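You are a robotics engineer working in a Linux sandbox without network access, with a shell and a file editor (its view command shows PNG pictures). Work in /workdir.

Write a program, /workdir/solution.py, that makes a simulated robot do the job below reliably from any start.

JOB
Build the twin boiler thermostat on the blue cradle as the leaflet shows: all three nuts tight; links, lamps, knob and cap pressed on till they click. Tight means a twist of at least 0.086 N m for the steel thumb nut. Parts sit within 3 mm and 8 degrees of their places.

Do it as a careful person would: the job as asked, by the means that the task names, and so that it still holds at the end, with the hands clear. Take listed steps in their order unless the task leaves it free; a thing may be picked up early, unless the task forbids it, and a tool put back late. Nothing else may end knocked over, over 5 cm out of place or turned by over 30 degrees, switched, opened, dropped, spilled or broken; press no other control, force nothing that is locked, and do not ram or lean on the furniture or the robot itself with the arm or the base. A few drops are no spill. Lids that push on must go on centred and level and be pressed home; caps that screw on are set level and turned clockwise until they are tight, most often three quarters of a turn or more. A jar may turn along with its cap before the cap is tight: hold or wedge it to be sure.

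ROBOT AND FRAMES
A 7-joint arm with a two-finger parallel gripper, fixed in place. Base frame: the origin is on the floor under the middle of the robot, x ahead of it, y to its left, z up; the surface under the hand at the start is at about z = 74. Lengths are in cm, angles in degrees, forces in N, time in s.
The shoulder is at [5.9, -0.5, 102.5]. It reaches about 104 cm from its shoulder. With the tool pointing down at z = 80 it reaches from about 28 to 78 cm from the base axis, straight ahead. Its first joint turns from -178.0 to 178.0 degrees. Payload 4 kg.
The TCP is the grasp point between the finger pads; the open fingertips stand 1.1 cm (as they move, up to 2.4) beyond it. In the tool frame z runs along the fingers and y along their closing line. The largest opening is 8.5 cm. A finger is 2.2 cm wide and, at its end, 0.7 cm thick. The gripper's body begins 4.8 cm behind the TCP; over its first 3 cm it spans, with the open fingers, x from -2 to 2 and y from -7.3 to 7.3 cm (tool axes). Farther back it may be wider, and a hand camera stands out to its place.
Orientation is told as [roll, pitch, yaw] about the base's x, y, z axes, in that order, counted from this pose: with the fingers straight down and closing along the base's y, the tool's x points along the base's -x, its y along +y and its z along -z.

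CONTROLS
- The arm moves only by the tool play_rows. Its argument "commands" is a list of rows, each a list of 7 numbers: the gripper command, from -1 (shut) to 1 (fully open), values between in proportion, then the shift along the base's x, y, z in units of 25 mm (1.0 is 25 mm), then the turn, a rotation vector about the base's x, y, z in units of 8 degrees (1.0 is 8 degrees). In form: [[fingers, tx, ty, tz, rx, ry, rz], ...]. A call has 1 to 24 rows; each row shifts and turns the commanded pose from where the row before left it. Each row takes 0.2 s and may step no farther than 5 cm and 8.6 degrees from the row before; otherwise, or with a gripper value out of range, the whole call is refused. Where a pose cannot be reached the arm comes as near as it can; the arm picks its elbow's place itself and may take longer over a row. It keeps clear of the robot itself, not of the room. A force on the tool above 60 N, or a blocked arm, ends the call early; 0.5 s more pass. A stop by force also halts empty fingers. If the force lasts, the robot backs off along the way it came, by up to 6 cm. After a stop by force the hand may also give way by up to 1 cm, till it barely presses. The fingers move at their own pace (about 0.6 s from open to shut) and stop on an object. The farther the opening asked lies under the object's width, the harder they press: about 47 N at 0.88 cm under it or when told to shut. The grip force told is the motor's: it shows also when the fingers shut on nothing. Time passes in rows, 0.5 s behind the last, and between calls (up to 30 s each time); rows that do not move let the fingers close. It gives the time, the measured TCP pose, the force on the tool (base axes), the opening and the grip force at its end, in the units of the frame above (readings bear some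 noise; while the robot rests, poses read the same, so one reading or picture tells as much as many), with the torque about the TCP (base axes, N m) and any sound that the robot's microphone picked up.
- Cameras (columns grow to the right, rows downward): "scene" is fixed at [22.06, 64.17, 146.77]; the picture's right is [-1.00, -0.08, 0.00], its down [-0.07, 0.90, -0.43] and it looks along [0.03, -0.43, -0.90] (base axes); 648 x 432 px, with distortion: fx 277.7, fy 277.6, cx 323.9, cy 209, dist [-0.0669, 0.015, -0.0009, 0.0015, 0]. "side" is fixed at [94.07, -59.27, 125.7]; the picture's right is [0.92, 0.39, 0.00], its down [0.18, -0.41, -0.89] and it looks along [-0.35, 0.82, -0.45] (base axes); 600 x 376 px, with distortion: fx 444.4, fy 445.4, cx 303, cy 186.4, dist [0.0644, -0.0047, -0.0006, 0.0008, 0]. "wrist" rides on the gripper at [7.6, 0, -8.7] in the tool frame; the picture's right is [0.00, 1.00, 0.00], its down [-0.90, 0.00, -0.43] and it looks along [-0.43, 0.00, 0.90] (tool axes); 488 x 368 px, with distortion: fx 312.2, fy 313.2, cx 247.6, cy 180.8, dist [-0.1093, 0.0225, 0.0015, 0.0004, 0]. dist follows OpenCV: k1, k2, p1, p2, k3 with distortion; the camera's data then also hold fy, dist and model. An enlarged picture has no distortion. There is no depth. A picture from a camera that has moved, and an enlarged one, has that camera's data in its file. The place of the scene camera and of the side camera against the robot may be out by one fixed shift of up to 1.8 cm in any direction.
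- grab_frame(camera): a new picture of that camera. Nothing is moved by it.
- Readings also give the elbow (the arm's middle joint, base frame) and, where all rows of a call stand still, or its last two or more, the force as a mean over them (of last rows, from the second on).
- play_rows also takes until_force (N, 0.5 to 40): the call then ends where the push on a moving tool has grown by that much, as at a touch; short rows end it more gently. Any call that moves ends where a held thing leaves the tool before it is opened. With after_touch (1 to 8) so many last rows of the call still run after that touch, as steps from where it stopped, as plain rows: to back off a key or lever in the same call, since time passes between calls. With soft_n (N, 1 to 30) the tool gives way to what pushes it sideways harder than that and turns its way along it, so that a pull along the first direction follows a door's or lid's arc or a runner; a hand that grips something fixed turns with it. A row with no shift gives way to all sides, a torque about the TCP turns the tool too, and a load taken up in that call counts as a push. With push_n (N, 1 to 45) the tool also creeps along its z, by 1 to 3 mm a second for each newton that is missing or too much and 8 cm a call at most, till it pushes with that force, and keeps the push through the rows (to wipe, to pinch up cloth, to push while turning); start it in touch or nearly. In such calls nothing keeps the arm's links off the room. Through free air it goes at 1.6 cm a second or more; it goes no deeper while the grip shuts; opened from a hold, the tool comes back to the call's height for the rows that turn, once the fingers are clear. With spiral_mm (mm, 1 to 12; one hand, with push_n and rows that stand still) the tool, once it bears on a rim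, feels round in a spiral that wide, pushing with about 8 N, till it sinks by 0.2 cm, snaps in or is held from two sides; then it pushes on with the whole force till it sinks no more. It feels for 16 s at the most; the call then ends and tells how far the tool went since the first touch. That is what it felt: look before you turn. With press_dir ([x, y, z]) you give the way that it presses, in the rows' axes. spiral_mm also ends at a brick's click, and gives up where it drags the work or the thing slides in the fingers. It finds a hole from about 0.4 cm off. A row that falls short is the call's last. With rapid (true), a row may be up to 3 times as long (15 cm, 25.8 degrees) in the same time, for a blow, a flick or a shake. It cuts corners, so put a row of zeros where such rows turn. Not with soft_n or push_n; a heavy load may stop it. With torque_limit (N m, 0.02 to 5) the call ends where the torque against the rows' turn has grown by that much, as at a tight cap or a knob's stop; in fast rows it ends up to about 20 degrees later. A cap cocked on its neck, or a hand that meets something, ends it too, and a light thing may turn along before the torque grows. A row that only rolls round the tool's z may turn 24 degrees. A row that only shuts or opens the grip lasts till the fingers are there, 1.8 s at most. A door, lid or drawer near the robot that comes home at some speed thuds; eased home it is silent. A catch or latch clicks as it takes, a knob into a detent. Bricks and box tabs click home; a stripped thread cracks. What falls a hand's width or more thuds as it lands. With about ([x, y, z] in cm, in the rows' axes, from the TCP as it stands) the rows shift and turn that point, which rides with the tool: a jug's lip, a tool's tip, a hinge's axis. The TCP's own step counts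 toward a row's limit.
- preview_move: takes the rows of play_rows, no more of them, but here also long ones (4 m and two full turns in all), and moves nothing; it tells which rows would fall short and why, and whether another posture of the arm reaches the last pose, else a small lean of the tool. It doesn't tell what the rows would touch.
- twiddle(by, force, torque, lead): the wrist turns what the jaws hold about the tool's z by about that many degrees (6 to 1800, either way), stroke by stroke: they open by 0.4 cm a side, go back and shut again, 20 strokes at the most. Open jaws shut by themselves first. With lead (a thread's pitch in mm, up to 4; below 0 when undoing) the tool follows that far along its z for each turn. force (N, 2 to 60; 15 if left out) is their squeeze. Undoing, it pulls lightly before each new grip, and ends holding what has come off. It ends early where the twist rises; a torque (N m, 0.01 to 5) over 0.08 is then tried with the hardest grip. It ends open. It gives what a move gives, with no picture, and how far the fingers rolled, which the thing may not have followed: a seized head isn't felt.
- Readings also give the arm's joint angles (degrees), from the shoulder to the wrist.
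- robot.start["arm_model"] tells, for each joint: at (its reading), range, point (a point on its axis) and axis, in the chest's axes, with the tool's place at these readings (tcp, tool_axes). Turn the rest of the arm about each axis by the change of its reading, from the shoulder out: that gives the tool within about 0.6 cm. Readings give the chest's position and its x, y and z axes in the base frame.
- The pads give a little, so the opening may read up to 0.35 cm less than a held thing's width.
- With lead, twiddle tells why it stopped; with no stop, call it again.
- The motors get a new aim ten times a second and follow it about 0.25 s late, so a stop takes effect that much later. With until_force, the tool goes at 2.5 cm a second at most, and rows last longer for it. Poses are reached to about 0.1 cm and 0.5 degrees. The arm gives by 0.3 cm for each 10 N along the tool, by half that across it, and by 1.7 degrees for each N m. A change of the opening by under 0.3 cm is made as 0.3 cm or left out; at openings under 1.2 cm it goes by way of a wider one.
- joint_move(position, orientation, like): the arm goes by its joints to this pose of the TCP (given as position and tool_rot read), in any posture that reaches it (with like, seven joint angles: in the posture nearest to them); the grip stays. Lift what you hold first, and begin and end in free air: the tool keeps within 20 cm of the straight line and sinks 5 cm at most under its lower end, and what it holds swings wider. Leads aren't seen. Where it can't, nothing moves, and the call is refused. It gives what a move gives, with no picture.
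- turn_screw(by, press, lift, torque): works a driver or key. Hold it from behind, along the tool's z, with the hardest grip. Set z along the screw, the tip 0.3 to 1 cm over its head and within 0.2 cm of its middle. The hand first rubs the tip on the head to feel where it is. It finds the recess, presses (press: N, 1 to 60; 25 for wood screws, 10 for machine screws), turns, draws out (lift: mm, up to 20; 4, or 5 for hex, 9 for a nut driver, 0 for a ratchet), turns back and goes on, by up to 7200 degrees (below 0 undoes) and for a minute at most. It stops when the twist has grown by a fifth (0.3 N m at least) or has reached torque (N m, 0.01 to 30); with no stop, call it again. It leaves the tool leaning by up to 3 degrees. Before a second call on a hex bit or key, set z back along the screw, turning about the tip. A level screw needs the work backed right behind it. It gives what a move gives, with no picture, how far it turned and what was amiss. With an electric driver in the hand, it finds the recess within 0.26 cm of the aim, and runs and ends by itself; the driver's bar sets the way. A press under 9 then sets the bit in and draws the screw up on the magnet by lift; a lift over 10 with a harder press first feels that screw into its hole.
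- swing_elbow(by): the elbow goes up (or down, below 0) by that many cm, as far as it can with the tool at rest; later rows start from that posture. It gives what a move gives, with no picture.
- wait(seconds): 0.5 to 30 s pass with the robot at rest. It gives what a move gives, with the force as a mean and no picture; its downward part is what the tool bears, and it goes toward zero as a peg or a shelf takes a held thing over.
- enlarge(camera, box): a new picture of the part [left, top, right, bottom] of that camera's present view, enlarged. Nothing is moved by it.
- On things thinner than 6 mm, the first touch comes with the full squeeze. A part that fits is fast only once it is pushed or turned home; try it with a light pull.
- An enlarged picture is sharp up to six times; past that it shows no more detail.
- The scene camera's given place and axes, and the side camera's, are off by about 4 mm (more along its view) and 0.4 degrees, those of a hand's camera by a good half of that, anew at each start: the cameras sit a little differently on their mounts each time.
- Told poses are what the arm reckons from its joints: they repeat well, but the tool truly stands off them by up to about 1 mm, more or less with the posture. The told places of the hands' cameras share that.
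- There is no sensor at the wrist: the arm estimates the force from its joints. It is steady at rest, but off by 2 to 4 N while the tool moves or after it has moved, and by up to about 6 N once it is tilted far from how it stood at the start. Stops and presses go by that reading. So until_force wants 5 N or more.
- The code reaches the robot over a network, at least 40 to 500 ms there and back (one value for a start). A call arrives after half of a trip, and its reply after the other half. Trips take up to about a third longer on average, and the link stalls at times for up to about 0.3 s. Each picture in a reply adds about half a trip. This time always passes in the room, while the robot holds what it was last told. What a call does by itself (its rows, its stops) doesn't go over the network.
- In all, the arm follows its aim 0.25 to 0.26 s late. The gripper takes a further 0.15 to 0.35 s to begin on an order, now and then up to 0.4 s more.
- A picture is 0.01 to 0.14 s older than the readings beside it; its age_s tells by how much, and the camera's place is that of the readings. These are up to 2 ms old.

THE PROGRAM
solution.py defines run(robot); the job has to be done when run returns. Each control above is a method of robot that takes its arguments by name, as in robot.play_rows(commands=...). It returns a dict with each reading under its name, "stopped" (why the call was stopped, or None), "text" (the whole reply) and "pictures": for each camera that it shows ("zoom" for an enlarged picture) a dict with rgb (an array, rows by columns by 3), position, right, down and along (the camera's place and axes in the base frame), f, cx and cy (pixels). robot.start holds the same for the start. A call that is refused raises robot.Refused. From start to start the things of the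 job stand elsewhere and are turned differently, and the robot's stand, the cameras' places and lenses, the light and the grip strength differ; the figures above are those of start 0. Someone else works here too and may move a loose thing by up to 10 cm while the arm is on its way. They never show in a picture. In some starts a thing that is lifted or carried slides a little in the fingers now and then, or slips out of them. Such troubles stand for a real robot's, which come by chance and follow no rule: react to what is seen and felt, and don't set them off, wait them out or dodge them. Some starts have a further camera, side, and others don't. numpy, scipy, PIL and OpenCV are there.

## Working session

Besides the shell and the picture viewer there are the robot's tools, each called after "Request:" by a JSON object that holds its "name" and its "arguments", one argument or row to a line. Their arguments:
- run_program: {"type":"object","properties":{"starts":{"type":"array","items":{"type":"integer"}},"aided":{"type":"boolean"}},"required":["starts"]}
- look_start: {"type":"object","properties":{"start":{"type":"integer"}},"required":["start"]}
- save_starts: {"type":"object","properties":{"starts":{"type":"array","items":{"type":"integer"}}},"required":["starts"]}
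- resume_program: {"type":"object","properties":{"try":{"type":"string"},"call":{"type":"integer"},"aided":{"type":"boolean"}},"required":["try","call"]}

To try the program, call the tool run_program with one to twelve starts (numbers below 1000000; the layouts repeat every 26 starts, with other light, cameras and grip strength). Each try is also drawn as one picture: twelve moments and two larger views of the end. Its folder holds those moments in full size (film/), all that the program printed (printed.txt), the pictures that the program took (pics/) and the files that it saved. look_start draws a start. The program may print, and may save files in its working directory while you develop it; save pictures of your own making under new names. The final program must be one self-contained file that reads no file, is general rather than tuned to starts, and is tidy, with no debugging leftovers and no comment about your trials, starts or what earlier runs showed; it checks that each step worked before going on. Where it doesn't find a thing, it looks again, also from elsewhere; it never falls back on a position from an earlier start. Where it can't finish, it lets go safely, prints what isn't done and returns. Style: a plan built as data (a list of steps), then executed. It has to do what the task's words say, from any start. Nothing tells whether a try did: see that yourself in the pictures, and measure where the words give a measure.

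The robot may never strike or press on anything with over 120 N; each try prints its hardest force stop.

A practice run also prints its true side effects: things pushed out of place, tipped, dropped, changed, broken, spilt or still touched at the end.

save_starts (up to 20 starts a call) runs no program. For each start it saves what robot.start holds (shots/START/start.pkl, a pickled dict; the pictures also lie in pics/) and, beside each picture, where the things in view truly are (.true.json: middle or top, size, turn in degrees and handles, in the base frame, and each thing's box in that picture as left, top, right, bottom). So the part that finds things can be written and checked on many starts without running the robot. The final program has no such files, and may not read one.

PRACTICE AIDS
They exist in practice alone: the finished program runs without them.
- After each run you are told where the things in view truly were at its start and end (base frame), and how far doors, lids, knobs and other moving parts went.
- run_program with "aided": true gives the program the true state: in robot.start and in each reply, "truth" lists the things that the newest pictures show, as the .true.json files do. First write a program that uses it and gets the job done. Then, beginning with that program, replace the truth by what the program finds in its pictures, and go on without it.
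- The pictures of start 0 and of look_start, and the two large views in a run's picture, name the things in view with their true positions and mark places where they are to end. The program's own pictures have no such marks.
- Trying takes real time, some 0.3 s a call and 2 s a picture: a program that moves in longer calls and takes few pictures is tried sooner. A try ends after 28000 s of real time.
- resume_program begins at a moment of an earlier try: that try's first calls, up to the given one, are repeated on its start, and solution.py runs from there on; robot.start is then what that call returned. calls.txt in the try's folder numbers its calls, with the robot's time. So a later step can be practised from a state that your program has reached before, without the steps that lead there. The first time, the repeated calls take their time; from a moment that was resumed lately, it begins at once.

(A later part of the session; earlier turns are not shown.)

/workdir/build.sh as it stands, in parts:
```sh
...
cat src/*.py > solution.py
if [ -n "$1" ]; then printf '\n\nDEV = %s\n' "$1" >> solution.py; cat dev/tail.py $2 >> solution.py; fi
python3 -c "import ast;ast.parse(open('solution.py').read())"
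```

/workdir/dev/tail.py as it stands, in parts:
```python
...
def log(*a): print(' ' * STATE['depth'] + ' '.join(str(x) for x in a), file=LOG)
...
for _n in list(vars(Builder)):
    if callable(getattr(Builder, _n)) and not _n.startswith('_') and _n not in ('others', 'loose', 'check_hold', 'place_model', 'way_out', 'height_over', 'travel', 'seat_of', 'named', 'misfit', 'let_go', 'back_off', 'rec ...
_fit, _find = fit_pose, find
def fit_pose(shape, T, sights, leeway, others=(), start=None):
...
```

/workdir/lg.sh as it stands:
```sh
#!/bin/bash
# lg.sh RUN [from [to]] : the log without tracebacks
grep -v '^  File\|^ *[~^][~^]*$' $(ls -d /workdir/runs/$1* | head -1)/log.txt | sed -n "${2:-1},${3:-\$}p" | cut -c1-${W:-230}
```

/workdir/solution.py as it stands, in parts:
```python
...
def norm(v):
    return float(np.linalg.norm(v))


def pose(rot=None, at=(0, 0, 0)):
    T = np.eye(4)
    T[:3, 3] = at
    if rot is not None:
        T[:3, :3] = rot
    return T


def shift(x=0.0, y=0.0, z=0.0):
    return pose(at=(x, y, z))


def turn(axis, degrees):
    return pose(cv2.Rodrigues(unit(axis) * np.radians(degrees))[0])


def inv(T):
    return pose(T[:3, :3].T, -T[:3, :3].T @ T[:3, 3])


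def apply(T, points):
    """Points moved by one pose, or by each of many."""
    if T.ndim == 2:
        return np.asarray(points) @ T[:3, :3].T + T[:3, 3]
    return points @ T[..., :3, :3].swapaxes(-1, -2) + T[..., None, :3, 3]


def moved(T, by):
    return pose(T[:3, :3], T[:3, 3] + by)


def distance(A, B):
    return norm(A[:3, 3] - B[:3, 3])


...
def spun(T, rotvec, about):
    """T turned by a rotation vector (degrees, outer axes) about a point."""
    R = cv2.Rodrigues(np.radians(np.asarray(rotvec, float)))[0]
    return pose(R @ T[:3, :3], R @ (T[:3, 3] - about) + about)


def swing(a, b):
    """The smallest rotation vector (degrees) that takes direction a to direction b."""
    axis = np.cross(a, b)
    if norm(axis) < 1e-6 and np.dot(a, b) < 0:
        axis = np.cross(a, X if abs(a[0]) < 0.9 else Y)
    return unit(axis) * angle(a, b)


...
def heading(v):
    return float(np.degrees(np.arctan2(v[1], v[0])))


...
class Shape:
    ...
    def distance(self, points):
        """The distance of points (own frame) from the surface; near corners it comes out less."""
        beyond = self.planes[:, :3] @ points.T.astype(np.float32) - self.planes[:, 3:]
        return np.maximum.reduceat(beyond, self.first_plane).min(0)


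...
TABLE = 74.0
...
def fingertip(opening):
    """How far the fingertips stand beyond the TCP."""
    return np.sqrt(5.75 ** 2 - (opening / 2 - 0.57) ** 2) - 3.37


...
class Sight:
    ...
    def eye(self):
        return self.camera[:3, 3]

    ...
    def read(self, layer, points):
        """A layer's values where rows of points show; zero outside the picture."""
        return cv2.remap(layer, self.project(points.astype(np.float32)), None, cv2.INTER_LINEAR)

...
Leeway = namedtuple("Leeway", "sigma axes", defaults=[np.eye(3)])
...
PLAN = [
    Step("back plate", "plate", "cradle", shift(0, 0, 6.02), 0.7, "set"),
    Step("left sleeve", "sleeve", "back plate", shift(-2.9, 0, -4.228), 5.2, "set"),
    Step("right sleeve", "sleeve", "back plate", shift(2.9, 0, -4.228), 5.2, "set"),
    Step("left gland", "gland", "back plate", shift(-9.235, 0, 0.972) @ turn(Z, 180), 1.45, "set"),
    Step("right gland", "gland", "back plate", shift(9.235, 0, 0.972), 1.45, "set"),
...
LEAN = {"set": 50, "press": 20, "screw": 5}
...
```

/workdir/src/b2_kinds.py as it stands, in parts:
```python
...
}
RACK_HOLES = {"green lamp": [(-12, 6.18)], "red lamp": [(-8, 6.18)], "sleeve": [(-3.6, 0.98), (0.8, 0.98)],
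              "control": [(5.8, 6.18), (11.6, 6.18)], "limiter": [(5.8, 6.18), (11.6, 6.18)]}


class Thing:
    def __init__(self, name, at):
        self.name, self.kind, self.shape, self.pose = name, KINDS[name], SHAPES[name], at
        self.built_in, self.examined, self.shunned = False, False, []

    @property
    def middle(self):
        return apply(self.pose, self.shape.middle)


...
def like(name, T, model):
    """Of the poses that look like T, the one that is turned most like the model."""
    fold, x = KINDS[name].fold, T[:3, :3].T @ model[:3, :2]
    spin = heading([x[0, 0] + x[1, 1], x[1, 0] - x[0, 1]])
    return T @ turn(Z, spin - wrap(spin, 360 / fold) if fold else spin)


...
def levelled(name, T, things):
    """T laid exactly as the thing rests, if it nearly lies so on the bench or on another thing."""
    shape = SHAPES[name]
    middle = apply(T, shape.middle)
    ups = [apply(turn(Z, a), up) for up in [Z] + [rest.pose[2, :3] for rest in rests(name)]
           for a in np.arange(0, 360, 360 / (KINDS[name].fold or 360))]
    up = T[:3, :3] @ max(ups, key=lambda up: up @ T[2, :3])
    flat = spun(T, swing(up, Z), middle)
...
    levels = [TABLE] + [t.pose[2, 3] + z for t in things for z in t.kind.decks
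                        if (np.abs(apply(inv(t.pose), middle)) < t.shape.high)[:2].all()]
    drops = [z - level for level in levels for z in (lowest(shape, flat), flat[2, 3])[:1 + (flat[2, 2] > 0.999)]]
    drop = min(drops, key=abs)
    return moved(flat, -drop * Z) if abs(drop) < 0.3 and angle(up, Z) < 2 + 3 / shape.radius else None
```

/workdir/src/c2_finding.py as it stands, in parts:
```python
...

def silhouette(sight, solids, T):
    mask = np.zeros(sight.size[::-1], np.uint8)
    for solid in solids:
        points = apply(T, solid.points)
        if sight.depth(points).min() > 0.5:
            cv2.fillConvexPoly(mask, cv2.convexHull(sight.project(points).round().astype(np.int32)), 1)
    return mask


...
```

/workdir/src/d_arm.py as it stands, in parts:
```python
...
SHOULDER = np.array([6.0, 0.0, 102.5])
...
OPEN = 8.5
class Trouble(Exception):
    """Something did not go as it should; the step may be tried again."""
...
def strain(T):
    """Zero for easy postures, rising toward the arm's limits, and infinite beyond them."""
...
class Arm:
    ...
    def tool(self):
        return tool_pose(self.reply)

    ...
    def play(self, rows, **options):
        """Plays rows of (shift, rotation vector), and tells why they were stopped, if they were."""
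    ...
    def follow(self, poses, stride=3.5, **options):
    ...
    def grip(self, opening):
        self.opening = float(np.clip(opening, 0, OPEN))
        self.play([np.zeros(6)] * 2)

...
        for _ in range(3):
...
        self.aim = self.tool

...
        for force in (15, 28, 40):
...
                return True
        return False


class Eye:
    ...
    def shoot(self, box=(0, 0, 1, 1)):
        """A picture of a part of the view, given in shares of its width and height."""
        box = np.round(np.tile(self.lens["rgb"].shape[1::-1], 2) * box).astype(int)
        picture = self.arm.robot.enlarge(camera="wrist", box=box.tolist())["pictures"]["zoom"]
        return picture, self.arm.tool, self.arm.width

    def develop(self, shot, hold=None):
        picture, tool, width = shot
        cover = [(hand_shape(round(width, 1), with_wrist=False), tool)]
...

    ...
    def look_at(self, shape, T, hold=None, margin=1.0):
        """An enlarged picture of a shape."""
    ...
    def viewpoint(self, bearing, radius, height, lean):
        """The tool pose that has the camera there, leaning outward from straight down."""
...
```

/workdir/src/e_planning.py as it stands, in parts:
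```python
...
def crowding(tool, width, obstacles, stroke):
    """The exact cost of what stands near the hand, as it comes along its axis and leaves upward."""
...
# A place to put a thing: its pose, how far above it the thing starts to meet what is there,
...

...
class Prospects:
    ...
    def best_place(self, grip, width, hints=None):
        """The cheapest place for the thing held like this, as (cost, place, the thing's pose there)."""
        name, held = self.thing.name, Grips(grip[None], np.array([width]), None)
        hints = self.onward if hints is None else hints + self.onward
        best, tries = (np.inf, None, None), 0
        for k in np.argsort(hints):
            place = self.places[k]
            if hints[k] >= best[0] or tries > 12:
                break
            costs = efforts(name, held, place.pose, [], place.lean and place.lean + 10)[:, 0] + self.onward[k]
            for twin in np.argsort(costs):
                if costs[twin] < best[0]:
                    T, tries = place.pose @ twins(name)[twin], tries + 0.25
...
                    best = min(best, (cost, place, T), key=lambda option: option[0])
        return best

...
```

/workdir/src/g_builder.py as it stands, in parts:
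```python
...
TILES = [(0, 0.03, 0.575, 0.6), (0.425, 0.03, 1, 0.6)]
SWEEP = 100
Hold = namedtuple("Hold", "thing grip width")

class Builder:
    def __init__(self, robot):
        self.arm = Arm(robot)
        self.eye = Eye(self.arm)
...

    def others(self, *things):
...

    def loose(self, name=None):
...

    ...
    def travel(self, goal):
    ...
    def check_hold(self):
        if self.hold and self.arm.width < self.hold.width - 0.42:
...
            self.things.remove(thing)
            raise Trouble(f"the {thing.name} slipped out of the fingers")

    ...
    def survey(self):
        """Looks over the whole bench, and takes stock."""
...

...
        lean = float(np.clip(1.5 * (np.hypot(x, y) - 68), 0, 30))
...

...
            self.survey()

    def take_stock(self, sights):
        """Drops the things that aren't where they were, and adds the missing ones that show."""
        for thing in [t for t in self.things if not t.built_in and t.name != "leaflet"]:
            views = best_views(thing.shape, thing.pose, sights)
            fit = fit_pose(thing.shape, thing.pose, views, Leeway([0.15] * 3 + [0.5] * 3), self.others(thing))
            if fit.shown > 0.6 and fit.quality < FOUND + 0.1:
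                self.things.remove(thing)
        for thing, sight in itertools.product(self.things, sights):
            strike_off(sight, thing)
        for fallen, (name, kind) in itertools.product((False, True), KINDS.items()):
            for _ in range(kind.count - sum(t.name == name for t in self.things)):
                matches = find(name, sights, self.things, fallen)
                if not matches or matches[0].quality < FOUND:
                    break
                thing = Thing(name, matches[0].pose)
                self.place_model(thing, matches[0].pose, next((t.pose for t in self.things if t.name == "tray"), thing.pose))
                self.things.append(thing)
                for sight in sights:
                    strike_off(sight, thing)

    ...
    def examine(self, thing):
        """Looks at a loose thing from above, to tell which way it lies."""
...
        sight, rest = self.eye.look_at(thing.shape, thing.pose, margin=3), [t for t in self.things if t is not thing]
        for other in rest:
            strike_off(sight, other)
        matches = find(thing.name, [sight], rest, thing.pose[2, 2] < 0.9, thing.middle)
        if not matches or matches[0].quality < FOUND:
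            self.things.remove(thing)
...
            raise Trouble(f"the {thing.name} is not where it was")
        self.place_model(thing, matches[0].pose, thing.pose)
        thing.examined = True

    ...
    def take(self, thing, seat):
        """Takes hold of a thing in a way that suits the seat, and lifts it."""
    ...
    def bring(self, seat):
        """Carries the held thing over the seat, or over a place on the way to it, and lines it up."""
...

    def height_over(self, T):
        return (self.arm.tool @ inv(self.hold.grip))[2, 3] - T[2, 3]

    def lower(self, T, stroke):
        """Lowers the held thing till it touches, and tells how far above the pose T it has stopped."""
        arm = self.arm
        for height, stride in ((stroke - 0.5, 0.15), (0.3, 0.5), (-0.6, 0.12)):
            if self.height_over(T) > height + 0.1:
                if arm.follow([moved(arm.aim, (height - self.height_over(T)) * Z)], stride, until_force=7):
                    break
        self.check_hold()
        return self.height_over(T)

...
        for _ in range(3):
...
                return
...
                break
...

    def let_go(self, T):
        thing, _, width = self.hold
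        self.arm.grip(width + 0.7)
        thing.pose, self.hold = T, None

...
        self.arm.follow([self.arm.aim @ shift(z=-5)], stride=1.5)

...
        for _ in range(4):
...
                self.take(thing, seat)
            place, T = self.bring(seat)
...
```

Request:
{"name": "resume_program", "arguments": {
  "try": "012_start2",
  "call": 29
}}

```text
start 2: the program ran to its end; ended at 185 s after 14 calls; force stops 0; side effects: none; picture: runs/017_start2/film.png
truly, at the start (base frame, cm): back plate middle [18.1, 42.8, 77.7], turned -3.0 degrees; brass immersion sleeve middle [7.2, 71.6, 77.0], turned 71.0 degrees; brass immersion sleeve middle [33.6, 20.7, 77.0], turned -66.0 degrees; control thermostat middle [46.4, 40.2, 75.7], turned 80.0 degrees; safety limiter middle [44.5, 48.3, 76.1], turned -164.0 degrees; clamp bar middle [4.2, 53.8, 74.4], turned 149.0 degrees; terminal block middle [51.7, 20.4, 75.7], turned -45.0 degrees; cable gland middle [59.2, 12.9, 75.4], turned -45.0 degrees; terminal block middle [55.2, 16.9, 75.7], turned -45.0 degrees; cable gland middle [63.1, 9.0, 75.4], turned -45.0 degrees; housing hood middle [65.5, 21.0, 76.8], turned -45.0 degrees; link plug middle [47.1, 15.8, 75.1], turned -45.0 degrees; link plug middle [50.6, 12.3, 75.1], turned -45.0 degrees; steel thumb nut middle [44.8, 11.4, 74.9], turned -45.0 degrees; steel thumb nut middle [48.7, 7.6, 74.9], turned -45.0 degrees; steel thumb nut middle [52.6, 3.7, 74.9], turned -45.0 degrees
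truly, at the end (base frame, cm): back plate middle [18.1, 42.8, 77.7], turned -3.0 degrees; brass immersion sleeve middle [7.2, 71.6, 77.0], turned 71.0 degrees; brass immersion sleeve middle [33.6, 20.7, 77.0], turned -66.0 degrees; control thermostat middle [46.4, 40.2, 75.7], turned 80.0 degrees; safety limiter middle [44.5, 48.3, 76.1], turned -164.0 degrees; clamp bar middle [4.2, 53.8, 74.4], turned 149.0 degrees; terminal block middle [51.7, 20.4, 75.7], turned -45.0 degrees; cable gland middle [59.2, 12.9, 75.4], turned -45.0 degrees; terminal block middle [55.2, 16.9, 75.7], turned -45.0 degrees; cable gland middle [63.1, 9.0, 75.4], turned -45.0 degrees; housing hood middle [65.5, 21.0, 76.8], turned -45.0 degrees; link plug middle [47.1, 15.8, 75.1], turned -45.0 degrees; link plug middle [50.6, 12.3, 75.1], turned -45.0 degrees; steel thumb nut middle [44.8, 11.4, 74.9], turned -45.0 degrees; steel thumb nut middle [49.0, 7.6, 74.9], turned 63.0 degrees; steel thumb nut middle [52.6, 3.7, 74.9], turned -45.0 degrees
real 157 s, calls 43
```

```bash
cd /workdir && W=420 ./lg.sh 017 3
```

```text
 > choose_grip nut (0s)
 #30 play 15  t39 [48.6, 7.63, 82.07] F [0.3, 0.7, 1.0] M [-0.08, 0.08, 0.05] w 2.65 0.1 j3 -18 
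 > relocate nut (2s)
  f001 nut q0.66 s0.71 v1.00 [ 0.04 -0.05  0.04 -0.3  -0.32  2.52]
  f002 nut q0.61 s0.62 v1.00 [-0.02  0.    0.   -0.   -0.    0.87]
 = relocate 1.0
 #32 play 1  t40 [48.56, 7.6, 79.62] F [0.5, 0.3, -0.4] M [-0.11, 0.08, 0.08] w 2.65 0.0 j3 -16 
 #33 play 6 {'until_force': 9} t42 [48.58, 7.61, 77.07] F [0.4, 1.6, 1.0] M [-0.24, 0.11, 0.15] w 2.65 0.0 j3 -15 
 #34 play 2  t44 [48.59, 7.59, 77.1] F [0.5, 1.5, 1.3] M [-0.23, 0.12, 0.17] w 1.61 49.6 j3 -15 
 #35 play 2  t45 [48.57, 7.59, 78.57] F [-0.9, -0.6, -2.0] M [0.1, -0.02, -0.01] w 1.61 49.7 j3 -16 
> lower (9s)
 #36 play 14 {'until_force': 7} t48 [48.54, 7.6, 77.12] F [0.3, 1.7, 1.3] M [-0.32, 0.03, 0.09] w 1.61 49.3 j3 -15 stopped in row 13: TOUCH
= lower 0.02
#37 twid 0 {'by': 40, 'force': 15} t54 [48.54, 7.52, 77.1] F [0.5, 1.2, 0.1] M [-0.21, 0.12, 0.08] w 2.47 0.1 j3 -1 fingers rolled: 40.0 strokes: 1
by 40 turned [  0.13   0.06 -40.  ] dt 5.600000000000001
#38 twid 0 {'by': 80, 'force': 15} t62 [48.61, 7.55, 77.09] F [0.7, 0.1, 0.3] M [-0.08, 0.25, 0.06] w 2.47 0.0 j3 25 fingers rolled: 80.0 strokes: 2
by 80 turned [ -0.09  -0.13 -80.  ] dt 7.799999999999997
#39 twid 0 {'by': 100, 'force': 15} t76 [48.65, 7.58, 77.12] F [0.0, 0.3, 0.5] M [-0.11, 0.01, 0.06] w 2.37 0.1 j3 37 fingers rolled: 100.0 strokes: 2
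by 100 turned [  0.09   0.21 -39.7 ] dt 14.5
#40 twid 0 {'by': 130, 'force': 15} t92 [48.67, 7.61, 77.17] F [0.7, 0.6, -0.3] M [-0.08, 0.13, 0.02] w 2.31 0.0 j3 42 fingers rolled: 130.0 strokes: 2
by 130 turned [ -0.04  -0.22 -10.  ] dt 16.200000000000003
#41 twid 0 {'by': 200, 'force': 15} t111 [48.79, 7.54, 77.17] F [0.2, 0.5, 0.8] M [0.05, 0.1, -0.04] w 2.44 0.0 j3 48 fingers rolled: 200.0 strokes: 2
by 200 turned [ -0.2  -0.1 -20. ] dt 18.400000000000006
#42 twid 0 {'by': 400, 'force': 15} t153 [48.84, 7.52, 77.19] F [-2.0, 1.7, -0.7] M [-0.22, -0.26, 0.1] w 2.37 0.1 j3 14 fingers rolled: 400.0 strokes: 4
by 400 turned [ -0.47   1.01 139.9 ] dt 41.69999999999999
#43 twid 0 {'by': 360, 'force': 15, 'torque': 0.12, 'lead': 0.8} t185 [48.9, 7.64, 77.17] F [0.0, 0.2, 0.0] M [-0.01, 0.03, -0.05] w 2.29 0.1 j3 14 fingers rolled: 360.0 strokes: 4
t: 185.0
position: [48.9, 7.64, 77.17]
tool_rot: [-0.2, 0.9, 130.3]
wrist_force: [0.0, 0.2, 0.0]
mean force: [0.07, 0.13, -0.05]
moment: [-0.01, 0.03, -0.05]
width: 2.29
grip_force: 0.1
joint angles: [20.1, 39.9, 14.1, 109.2, -15.8, 32.1, -45.5]
elbow: [31.7, 8.78, 134.6]
chest position: [0.01, -0.0, 102.48]
chest axes: [[1.0, 0.0, 0.0], [0.0, 1.0, 0.0], [0.0, 0.0, 1.0]]
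fingers rolled: 360.0
strokes: 4
['stopped', 'text', 't', 'position', 'tool_rot', 'wrist_force', 'mean force', 'moment', 'width', 'grip_force', 'joint angles', 'elbow', 'chest position', 'chest axes', 'fingers rolled', 'strokes', 'pictures']
```

```bash
cd /workdir
python3 - <<'EOF'
p='src/g_builder.py'; s=open(p).read()
a=s.index("    def height_over(self, T):")
s=s[:a]+'''    def height_over(self, T):
        return (self.arm.tool @ inv(self.hold.grip))[2, 3] - T[2, 3]

    def lower(self, T, stroke):
        """Lowers the held thing till it touches, and tells how far above the pose T it has stopped."""
        arm = self.arm
        for height, stride in ((stroke - 0.5, 0.15), (0.3, 0.5), (-0.6, 0.12)):
            if self.height_over(T) > height + 0.1:
                if arm.follow([moved(arm.aim, (height - self.height_over(T)) * Z)], stride, until_force=7):
                    break
        self.check_hold()
        return self.height_over(T)

    def insert(self, T, stroke, proud):
        """Lowers the held thing to no more than that far above the pose T, feeling its way in if it catches."""
        left = self.lower(T, stroke)
        for _ in range(3):
            if left < proud:
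                return
            self.arm.feel_in(12)
            before, left = left, self.lower(T, stroke)
            if left > before - 0.1:
                break
        if left >= proud:
            self.arm.follow([moved(self.arm.aim, (stroke + 1.5 - left) * Z)], stride=1.0)
            raise Trouble(f"the {self.hold.thing.name} stops {left:.1f} cm above its place")

    def let_go(self, T):
        thing, _, width = self.hold
        self.arm.grip(width + 0.7)
        thing.pose, self.hold = T, None

    def back_off(self):
        self.arm.follow([self.arm.aim @ shift(z=-5)], stride=1.5)

    def carry(self, thing, seat):
        """Takes a thing over its seat, by way of other places if it has to be taken anew; with no seat, aside."""
        for _ in range(4):
            if not self.hold:
                self.take(thing, seat)
            place, T = self.bring(seat)
            if place is seat:
                return T
            self.insert(T, place.stroke, 0.6)
            self.let_go(T)
            self.back_off()
            if seat is None:
                return T
        raise Trouble(f"the {thing.name} could not be turned the right way")

    # ----- Fastening -----------------------------------------------------------------------

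    def set(self, step, T):
        self.insert(T, step.stroke, 0.25)
        self.let_go(T)
        return True

    def press(self, step, T):
        self.insert(T, step.stroke, step.stroke - 0.25)
        home = self.arm.push_home(self.height_over(T))
        self.let_go(T)
        return home

    def screw(self, step, T):
        arm, nut, width = self.arm, self.hold.thing, self.hold.width
        self.lower(T, step.stroke)
        start, axis = arm.aim, T[:3, 3]
        arm.follow([moved(spun(start, -SWEEP * Z, axis), -0.2 * Z)])
        self.let_go(T)
        home = pose(start[:3, :3], axis + (fingertip(width) + 0.3) * Z)
        for stroke in range(40):
            arm.follow([home])
            arm.grip(width - 0.3)
            stopped = arm.follow([spun(home, -SWEEP * Z, axis)], torque_limit=0.12)
            arm.grip(width + 0.7)
            if stopped:
                return True
        return False

    # ----- The steps -----------------------------------------------------------------------

    def do(self, step):
        holder = self.built[step.holder]
        seat = Place(holder.pose @ step.seat, step.stroke, LEAN[step.finish], holder, SWEEP * (step.finish == "screw"))
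        if not self.loose(step.part):
            self.survey()
        if not self.loose(step.part):
            raise Trouble(f"no {step.part} is to be seen")
        thing = self.hold.thing if self.hold else min(self.loose(step.part), key=lambda t: norm(t.middle - holder.middle))
        T = self.carry(thing, seat)
        fast = getattr(self, step.finish)(step, T)
        self.back_off()
        self.inspect(thing)
        thing.pose, thing.built_in, self.built[step.label] = like(thing.name, thing.pose, seat.pose), True, thing

    def inspect(self, thing):
        sight = self.eye.look_at(thing.shape, thing.pose)
        fit = fit_pose(thing.shape, thing.pose, [sight], Leeway([0.15, 0.15, 0.05, 1, 1, 2]), self.others(thing))
        return fit

    def recover(self):
        if self.lost is not None:
            self.look_round(self.lost)
            self.lost = None

    def begin(self):
        self.survey()
        cradle = self.built["cradle"] = next(t for t in self.things if t.name == "cradle")
        cradle.built_in = True
        self.bench = cv2.convexHull(np.vstack([apply(t.pose, t.shape.points)[:, :2] for t in self.things]).astype(np.float32))


def run(robot):
    builder = Builder(robot)
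    builder.begin()
    for step in PLAN:
        for attempt in range(4):
            try:
                builder.recover()
                builder.do(step)
                break
            except Trouble as trouble:
                print(f"{step.label}: {trouble}")
        else:
            return
'''
s=s.replace("self.things, self.built, self.hold, self.bench = [], {}, None, None","self.things, self.built, self.hold, self.bench, self.lost = [], {}, None, None, None")
s=s.replace('''            thing, self.hold = self.hold.thing, None
            self.things.remove(thing)
''','''            thing, self.hold, self.lost = self.hold.thing, None, self.arm.tool[:3, 3]
            self.things.remove(thing)
''')
s=s.replace('''    def take_stock(self, sights):''','''    def look_down(self, point, height):
        """Takes the camera that far above a point, or as near to there as the arm reaches."""
        x, y, _ = point - SHOULDER
        lean = float(np.clip(1.5 * (np.hypot(x, y) - 68), 0, 30))
        radius = max(np.hypot(x, y) - 2 - height * np.tan(np.radians(lean)), 45)
        self.travel(self.eye.viewpoint(heading([x, y]), radius, point[2] + height, lean))

    def look_round(self, point):
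        """Takes stock near a point, and all over the bench if something is still missing."""
        count = len(self.things)
        self.look_down(np.r_[point[:2], TABLE], 36)
        self.arm.grip(OPEN)
        self.take_stock([self.eye.develop(self.eye.shoot(box)) for box in [(0, 0, 1, 1)] + TILES])
        if len(self.things) <= count:
            self.survey()

    def take_stock(self, sights):''')
a=s.index("        x, y, _ = thing.middle - SHOULDER\n        self.arm.opening = OPEN"); b=s.index("        sight, rest = self.eye.look_at(")
s=s[:a]+'''        self.look_down(thing.middle, 24 + 0.5 * thing.shape.radius)
        self.arm.grip(OPEN)
'''+s[b:]
s=s.replace('''            self.take_stock([self.eye.develop(self.eye.shoot())])
''','''            self.lost = thing.middle
''')
s=s.replace('''Hold = namedtuple''','''SWEEP = 100
Hold = namedtuple''')
open(p,'w').write(s)

p='src/d_arm.py'; s=open(p).read()
s=s.replace('''        self.play([np.zeros(6)] * 2)

''','''        self.play([np.zeros(6)] * 2)

    def feel_in(self, force):
        """Feels round for the hole under a held thing, pushes it in, and eases off again."""
        self.play([np.zeros(6)] * 3, push_n=force, spiral_mm=3, press_dir=[0, 0, -1])
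        for _ in range(3):
            if self.reply["wrist_force"][2] > 4:
                self.play([np.r_[0, 0, 0.03 * self.reply["wrist_force"][2], 0, 0, 0]])
        self.aim = self.tool

    def push_home(self, depth):
        """Pushes down, harder each time, and tells if there was a click."""
        floor = self.tool[2, 3] - depth
        for force in (15, 28, 40):
            self.follow([moved(self.aim, (floor - self.aim[2, 3] - 0.4 - 0.04 * force) * Z)], 0.2, until_force=force)
            if "click" in self.reply["text"]:
                return True
        return False

''')
open(p,'w').write(s)

p='src/e_planning.py'; s=open(p).read()
s=s.replace('''# how far the tool may lean, and the cost of what is still to do from there.
Place = namedtuple("Place", "pose stroke lean onward holder", defaults=[None, 0.0, None])''','''# how far the tool may lean, what holds it there, and how far the hand must be free to turn it.
Place = namedtuple("Place", "pose stroke lean holder sweep", defaults=[None, None, 0])''')
s=s.replace('''                    cost = costs[twin] + crowding(T @ grip, width, self.obstacles, place.stroke + 1.5)
''','''                    cost = costs[twin] + max(crowding(T @ turn(Z, -a) @ grip, width, self.obstacles, place.stroke + 1.5)
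                                             + strain(T @ turn(Z, -a) @ grip) for a in range(0, place.sweep + 1, 50))
''')
open(p,'w').write(s)

p='src/b2_kinds.py'; s=open(p).read()
s=s.replace('''    flat = spun(T, swing(up, Z), middle)
''','''    flat = spun(T, swing(up, Z), middle)
    for dock in (t.pose @ shift(x, 0, z) for t in things if t.name == "rack" for x, z in RACK_HOLES.get(name, ())):
        if distance(dock, T) < 1 and T[2, 2] > 0.997:
            return moved(flat, (dock[2, 3] - flat[2, 3]) * Z)
''')
s=s.replace('''

class Thing:''','''RACK_HOLES = {"green lamp": [(-12, 6.18)], "red lamp": [(-8, 6.18)], "sleeve": [(-3.6, 0.98), (0.8, 0.98)],
              "control": [(5.8, 6.18), (11.6, 6.18)], "limiter": [(5.8, 6.18), (11.6, 6.18)]}


class Thing:''')
open(p,'w').write(s)
p='src/c2_finding.py'; s=open(p).read()
a=s.index("RACK_HOLES = {"); b=s.index("\n\ndef silhouette")
s=s[:a]+s[b:]
open(p,'w').write(s)
p='dev/tail.py'; s=open(p).read()
s=s.replace("'misfit')","'misfit', 'let_go', 'back_off', 'recover', 'measure_holder', 'measure_hold', 'relocate', 'inspect', 'look_down')")
open(p,'w').write(s)
EOF
./build.sh "dict(keep=1)"; python3 -c "
exec(open('/workdir/solution.py').read().split('DEV = ')[0])"
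```

```text
(no output)
```

Request:
{"name": "run_program", "arguments": {
  "starts": [2,6]
}}

```text
start 2: the program ran to its end; ended at 741 s after 364 calls; force stops 0; side effects: tw hood is still touched; picture: runs/018_start2/film.png
truly, at the start (base frame, cm): back plate middle [18.1, 42.8, 77.7], turned -3.0 degrees; brass immersion sleeve middle [7.2, 71.6, 77.0], turned 71.0 degrees; brass immersion sleeve middle [33.6, 20.7, 77.0], turned -66.0 degrees; control thermostat middle [46.4, 40.2, 75.7], turned 80.0 degrees; safety limiter middle [44.5, 48.3, 76.1], turned -164.0 degrees; clamp bar middle [4.2, 53.8, 74.4], turned 149.0 degrees; terminal block middle [51.7, 20.4, 75.7], turned -45.0 degrees; cable gland middle [59.2, 12.9, 75.4], turned -45.0 degrees; terminal block middle [55.2, 16.9, 75.7], turned -45.0 degrees; cable gland middle [63.1, 9.0, 75.4], turned -45.0 degrees; housing hood middle [65.5, 21.0, 76.8], turned -45.0 degrees; link plug middle [47.1, 15.8, 75.1], turned -45.0 degrees; link plug middle [50.6, 12.3, 75.1], turned -45.0 degrees; steel thumb nut middle [44.8, 11.4, 74.9], turned -45.0 degrees; steel thumb nut middle [48.7, 7.6, 74.9], turned -45.0 degrees; steel thumb nut middle [52.6, 3.7, 74.9], turned -45.0 degrees
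truly, at the end (base frame, cm): back plate middle [41.7, 34.6, 83.9], turned -45.0 degrees; brass immersion sleeve middle [43.8, 32.6, 79.0], turned 15.0 degrees; brass immersion sleeve middle [39.7, 36.7, 79.0], turned 15.0 degrees; control thermostat middle [39.7, 36.6, 82.6], turned -46.0 degrees; safety limiter middle [43.8, 32.5, 82.5], turned -45.0 degrees; clamp bar middle [41.7, 34.6, 85.1], turned 136.0 degrees; terminal block middle [36.4, 39.8, 82.5], turned -45.0 degrees; cable gland middle [34.7, 41.6, 82.2], turned 135.0 degrees; terminal block middle [47.0, 29.3, 82.5], turned 135.0 degrees; cable gland middle [48.7, 27.5, 82.2], turned -46.0 degrees; housing hood middle [41.6, 34.3, 92.5], turned -45.0 degrees; link plug middle [36.4, 39.8, 83.9], turned -47.0 degrees; link plug middle [47.0, 29.3, 83.8], turned -45.0 degrees; steel thumb nut middle [41.7, 34.6, 86.4], turned 30.0 degrees; steel thumb nut middle [48.7, 7.6, 74.9], turned -45.0 degrees; steel thumb nut middle [52.6, 3.7, 74.9], turned -45.0 degrees
hood: the hood stops 0.3 cm above its place
hood: the hood stops 0.5 cm above its place
hood: the hood stops 0.4 cm above its place
hood: the hood stops 0.5 cm above its place
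real 845 s, calls 364

start 6: the program ran to its end; ended at 853 s after 445 calls; force stops 0; side effects: tw lamp1 is still touched; picture: runs/018_start6/film.png
truly, at the start (base frame, cm): back plate middle [24.0, 37.5, 77.7], turned 154.0 degrees; brass immersion sleeve middle [37.7, 22.7, 77.0], turned 114.0 degrees; brass immersion sleeve middle [16.7, 53.7, 77.0], turned -160.0 degrees; control thermostat middle [59.5, 33.4, 75.7], turned -88.0 degrees; safety limiter middle [28.5, 21.6, 76.1], turned 8.0 degrees; clamp bar middle [37.0, 63.9, 74.4], turned -103.0 degrees; terminal block middle [65.1, 4.8, 75.7], turned -51.0 degrees; cable gland middle [71.9, -3.5, 75.4], turned -51.0 degrees; terminal block middle [68.3, 0.9, 75.7], turned -51.0 degrees; cable gland middle [75.4, -7.7, 75.4], turned -51.0 degrees; housing hood middle [85.7, 10.3, 76.8], turned -154.0 degrees; link plug middle [60.1, 0.7, 75.1], turned -51.0 degrees; link plug middle [63.3, -3.2, 75.1], turned -51.0 degrees; steel thumb nut middle [57.4, -3.4, 74.9], turned -51.0 degrees; steel thumb nut middle [60.9, -7.7, 74.9], turned -51.0 degrees; steel thumb nut middle [64.4, -12.0, 74.9], turned -51.0 degrees
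truly, at the end (base frame, cm): back plate middle [52.4, 24.0, 83.9], turned 135.0 degrees; brass immersion sleeve middle [50.3, 26.1, 79.0], turned -163.0 degrees; brass immersion sleeve middle [54.4, 22.0, 79.0], turned -101.0 degrees; control thermostat middle [50.3, 26.1, 82.6], turned 136.0 degrees; safety limiter middle [54.5, 22.0, 82.5], turned 135.0 degrees; clamp bar middle [52.4, 23.9, 85.1], turned -44.0 degrees; terminal block middle [47.1, 29.3, 82.5], turned -45.0 degrees; cable gland middle [45.4, 31.1, 82.2], turned 135.0 degrees; terminal block middle [57.7, 18.7, 82.5], turned -45.0 degrees; cable gland middle [59.4, 17.0, 82.2], turned -45.0 degrees; housing hood middle [52.4, 24.1, 84.0], turned -46.0 degrees; link plug middle [47.1, 29.3, 83.9], turned -45.0 degrees; link plug middle [57.7, 18.7, 83.8], turned -45.0 degrees; steel thumb nut middle [50.5, 18.2, 74.7], turned -116.0 degrees; steel thumb nut middle [48.4, 28.1, 87.7], turned 108.0 degrees; steel thumb nut middle [56.4, 20.0, 87.7], turned -85.0 degrees
back plate: the plate slipped out of the fingers
hood: the hood stops 0.4 cm above its place
red lamp: there is no place for the red lamp as it is held
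red lamp: there is no place for the red lamp as it is held
red lamp: there is no place for the red lamp as it is held
red lamp: there is no place for the red lamp as it is held
real 1000 s, calls 445
```

```bash
cd /workdir && sed -i 's/\$1\* | head/$1* | head/' lg.sh && a=$(./lg.sh 018_start2 | grep -n '^STATE 7 ' | cut -d: -f1) && W=170 ./lg.sh 018_start2 $a | grep -v '> choose\|> carry\|> take\|> insert' | sed 's/ M \[[^]]*\]//; s/ j3 [-0-9]*//' | awk '/> set|> press/{p=1} /^STATE/{p=0} p||/^> do/' | head -75
```

```text
> do left link (264s)
 > press left link (287s)
   > lower (287s)
    #168 play 6 {'until_force': 7} t310 [36.66, 39.76, 86.5] F [0.2, -0.6, 4.5] w 2.6 53.7 
    #169 play 1 {'until_force': 7} t311 [36.66, 39.75, 86.49] F [0.3, -0.2, 7.5] w 2.6 53.8 
    #170 play 9 {'until_force': 7} t313 [36.64, 39.75, 86.5] F [-0.6, 0.2, 2.6] w 2.6 53.7 stopped in row 5: TOUCH
   = lower 0.48
  #171 play 8 {'until_force': 15} t315 [36.61, 39.75, 86.5] F [-0.9, 0.3, 1.0] w 2.6 53.6 stopped in row 7: TOUCH
  #172 play 10 {'until_force': 28} t318 [36.65, 39.79, 86.39] F [0.3, 0.6, -0.2] w 2.6 53.9 stopped in row 10: TOUCH
  #173 play 12 {'until_force': 40} t321 [36.62, 39.86, 85.38] F [-4.5, -4.1, 25.2] w 2.65 53.6 
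  #174 play 2  t324 [36.61, 39.87, 85.42] F [1.1, -0.3, -0.2] w 3.33 0.1 
 = press 0.0
 #175 play 4  t325 [36.95, 39.33, 88.96] F [-0.2, 0.7, -1.0] w 3.33 0.0 
 f050 link q0.80 s0.90 v0.72 [ 0.06  0.07  0.09  0.47  0.56 -0.88]
> do right link (313s)
 > press right link (334s)
   > lower (334s)
    #190 play 6 {'until_force': 7} t350 [47.1, 29.46, 86.5] F [0.0, 0.3, 1.7] w 2.6 49.6 stopped in row 6: TOUCH
   = lower 0.53
  #191 play 8 {'until_force': 15} t352 [47.1, 29.45, 86.46] F [0.5, 0.7, 0.7] w 2.6 49.6 stopped in row 6: TOUCH
  #192 play 11 {'until_force': 28} t356 [47.07, 29.43, 85.94] F [-0.3, -1.5, 2.1] w 2.6 49.7 stopped in row 11: TOUCH
  #193 play 10 {'until_force': 40} t359 [47.09, 29.4, 85.63] F [-6.8, -4.3, 33.4] w 2.6 49.9 heard: snap
  #194 play 2  t361 [47.06, 29.41, 85.68] F [1.4, 0.4, -1.1] w 3.33 0.0 
 = press 0.0
 #195 play 4  t363 [47.0, 29.42, 88.84] F [0.4, 1.6, -0.7] w 3.33 0.0 
 f057 link q0.85 s0.90 v0.83 [-0.06  0.06  0.04 -0.38 -0.51 -0.03]
> do control thermostat (359s)
 > set control thermostat (408s)
   > lower (408s)
    #225 play 6 {'until_force': 7} t427 [37.68, 38.73, 87.83] F [2.2, 2.4, 0.5] w 4.21 60.8 
    #226 play 9 {'until_force': 7} t429 [37.65, 38.78, 83.82] F [0.4, 0.3, 0.4] w 4.21 60.2 
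    #227 play 8 {'until_force': 7} t432 [37.67, 38.78, 83.52] F [-0.7, 2.0, 0.3] w 4.21 60.8 stopped in row 8: TOUCH
   = lower 0.04
  #228 play 2  t433 [37.67, 38.78, 83.52] F [-0.5, 2.1, -0.5] w 4.97 0.1 
 = set 1.0
 #229 play 4  t435 [35.23, 41.26, 87.12] F [1.1, 0.7, -1.5] w 4.97 0.0 
 f067 control q0.55 s0.66 v0.38 [ 0.1  -0.05  0.02 -0.45 -0.55 -0.75]
> do safety limiter (419s)
 > set safety limiter (451s)
   > lower (451s)
    #248 play 6 {'until_force': 7} t477 [42.53, 32.68, 92.53] F [3.2, 2.0, -1.6] w 0.96 61.8 
    #249 play 9 {'until_force': 7} t480 [42.54, 32.7, 88.49] F [-0.2, 2.8, -2.0] w 0.96 61.7 
    #250 play 8 {'until_force': 7} t482 [42.57, 32.69, 88.16] F [1.0, 3.1, -0.8] w 0.96 61.5 stopped in row 8: TOUCH
   = lower 0.01
  #251 play 2  t484 [42.59, 32.69, 88.16] F [1.4, 3.2, -1.3] w 1.77 0.1 
 = set 1.0
 #252 play 4  t486 [38.97, 32.72, 91.71] F [1.2, 2.7, -2.5] w 1.77 0.0 
 f073 limiter q0.68 s0.66 v0.68 [ 0.07  0.01 -0.03 -0.29 -1.01  0.69]
> do clamp bar (461s)
 > set clamp bar (481s)
   > lower (481s)
    #265 play 6 {'until_force': 7} t509 [41.82, 34.62, 90.4] F [0.1, 0.8, 0.6] w 2.0 47.9 
    #266 play 6 {'until_force': 7} t511 [41.77, 34.66, 87.67] F [-0.1, 0.6, 1.1] w 2.0 48.1 
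    #267 play 8 {'until_force': 7} t513 [41.84, 34.62, 87.52] F [-0.5, 1.4, 0.7] w 2.0 47.9 stopped in row 6: TOUCH
   = lower 0.11
  #268 play 2  t515 [41.83, 34.63, 87.51] F [0.3, 1.1, 0.7] w 2.73 0.1 
 = set 1.0
 #269 play 4  t517 [41.82, 34.63, 92.57] F [1.0, 0.1, 0.1] w 2.73 0.1 
 f079 bar q0.77 s0.85 v0.83 [ 0.02  0.04  0.04 -0.28 -0.29  0.01]
> do middle nut (492s)
> do hood (554s)
 > set hood (587s)
   > lower (587s)
    #315 play 6 {'until_force': 7} t614 [41.28, 35.13, 91.74] F [0.1, 0.3, -0.4] w 5.8 61.0 
    #316 play 13 {'until_force': 7} t617 [41.27, 35.15, 85.56] F [0.0, 0.8, 1.4] w 5.8 61.1 
    #317 play 8 {'until_force': 7} t619 [41.26, 35.14, 85.56] F [-0.3, 1.2, 2.3] w 5.8 60.6 stopped in row 5: TOUCH
   = lower 0.33
   #318 play 3 {'push_n': 12, 'spiral_mm': 3, 'press_dir': [0, 0, -1]} t628 [41.29, 34.97, 85.55] F [0.2, 2.9, 0.7] w 5.8 60.1 the tool went 
   > lower (621s)
    #319 play 8 {'until_force': 7} t630 [41.28, 34.96, 85.55] F [0.1, 2.3, 1.1] w 5.8 61.1 stopped in row 5: TOUCH
   = lower 0.32
   #320 play 9  t632 [41.22, 34.9, 93.67] F [0.1, -0.3, -3.0] w 5.8 60.9 
   ! insert the hood stops 0.3 cm above its place
  ! set the hood stops 0.3 cm above its place
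 ! do the hood stops 0.3 cm above its place
```

```bash
cd /workdir && W=190 ./lg.sh 018_start2 | awk '/> screw/{p=1} /^STATE/{p=0} p' | sed 's/ j3 [-0-9]*//' | awk 'NR<16 || /torque_limit/ || /f[0-9][0-9][0-9]/'
```

```text
 > screw middle nut (519s)
  > lower (519s)
   #285 play 6 {'until_force': 7} t553 [41.68, 34.71, 88.7] F [-0.8, -1.2, 2.2] M [0.11, 0.04, 0.1] w 1.61 51.2 
   #286 play 1 {'until_force': 7} t554 [41.68, 34.72, 88.7] F [-1.1, -1.7, 6.5] M [0.03, 0.1, 0.1] w 1.61 50.4 
   #287 play 10 {'until_force': 7} t556 [41.68, 34.72, 88.7] F [-0.2, -0.9, 0.6] M [0.17, 0.11, 0.09] w 1.61 50.7 stopped in row 5: TOUCH
  = lower 0.48
  #288 play 13  t559 [41.66, 34.71, 88.67] F [-1.9, -2.6, 4.6] M [0.01, 0.11, 0.1] w 1.61 50.4 
  #289 play 2  t561 [41.66, 34.71, 88.67] F [0.0, 0.2, -0.7] M [0.04, 0.1, 0.11] w 2.29 0.0 
  #290 play 13  t565 [41.69, 34.72, 87.91] F [0.4, 0.6, 0.0] M [-0.06, 0.14, -0.06] w 2.29 0.1 
  #291 play 2  t566 [41.69, 34.7, 87.93] F [0.3, 1.1, 0.7] M [-0.16, 0.11, -0.07] w 1.56 17.4 
  #292 play 13 {'torque_limit': 0.12} t568 [41.69, 34.69, 87.93] F [0.6, 0.5, 0.7] M [-0.05, 0.16, 0.09] w 1.56 16.8 stopped in row 3: the torque grew by the amount asked; the command
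  #293 play 2  t569 [41.69, 34.69, 87.93] F [0.8, 0.5, 0.7] M [-0.03, 0.19, 0.11] w 2.24 0.1 
 = screw 1.0
 #294 play 4  t571 [41.71, 34.66, 92.93] F [0.5, 1.5, -0.9] M [-0.18, 0.1, -0.04] w 2.24 0.0 
 f085 nut q0.65 s0.63 v1.00 [ 0.21 -0.09  0.02  0.13 -0.21  0.34]
```

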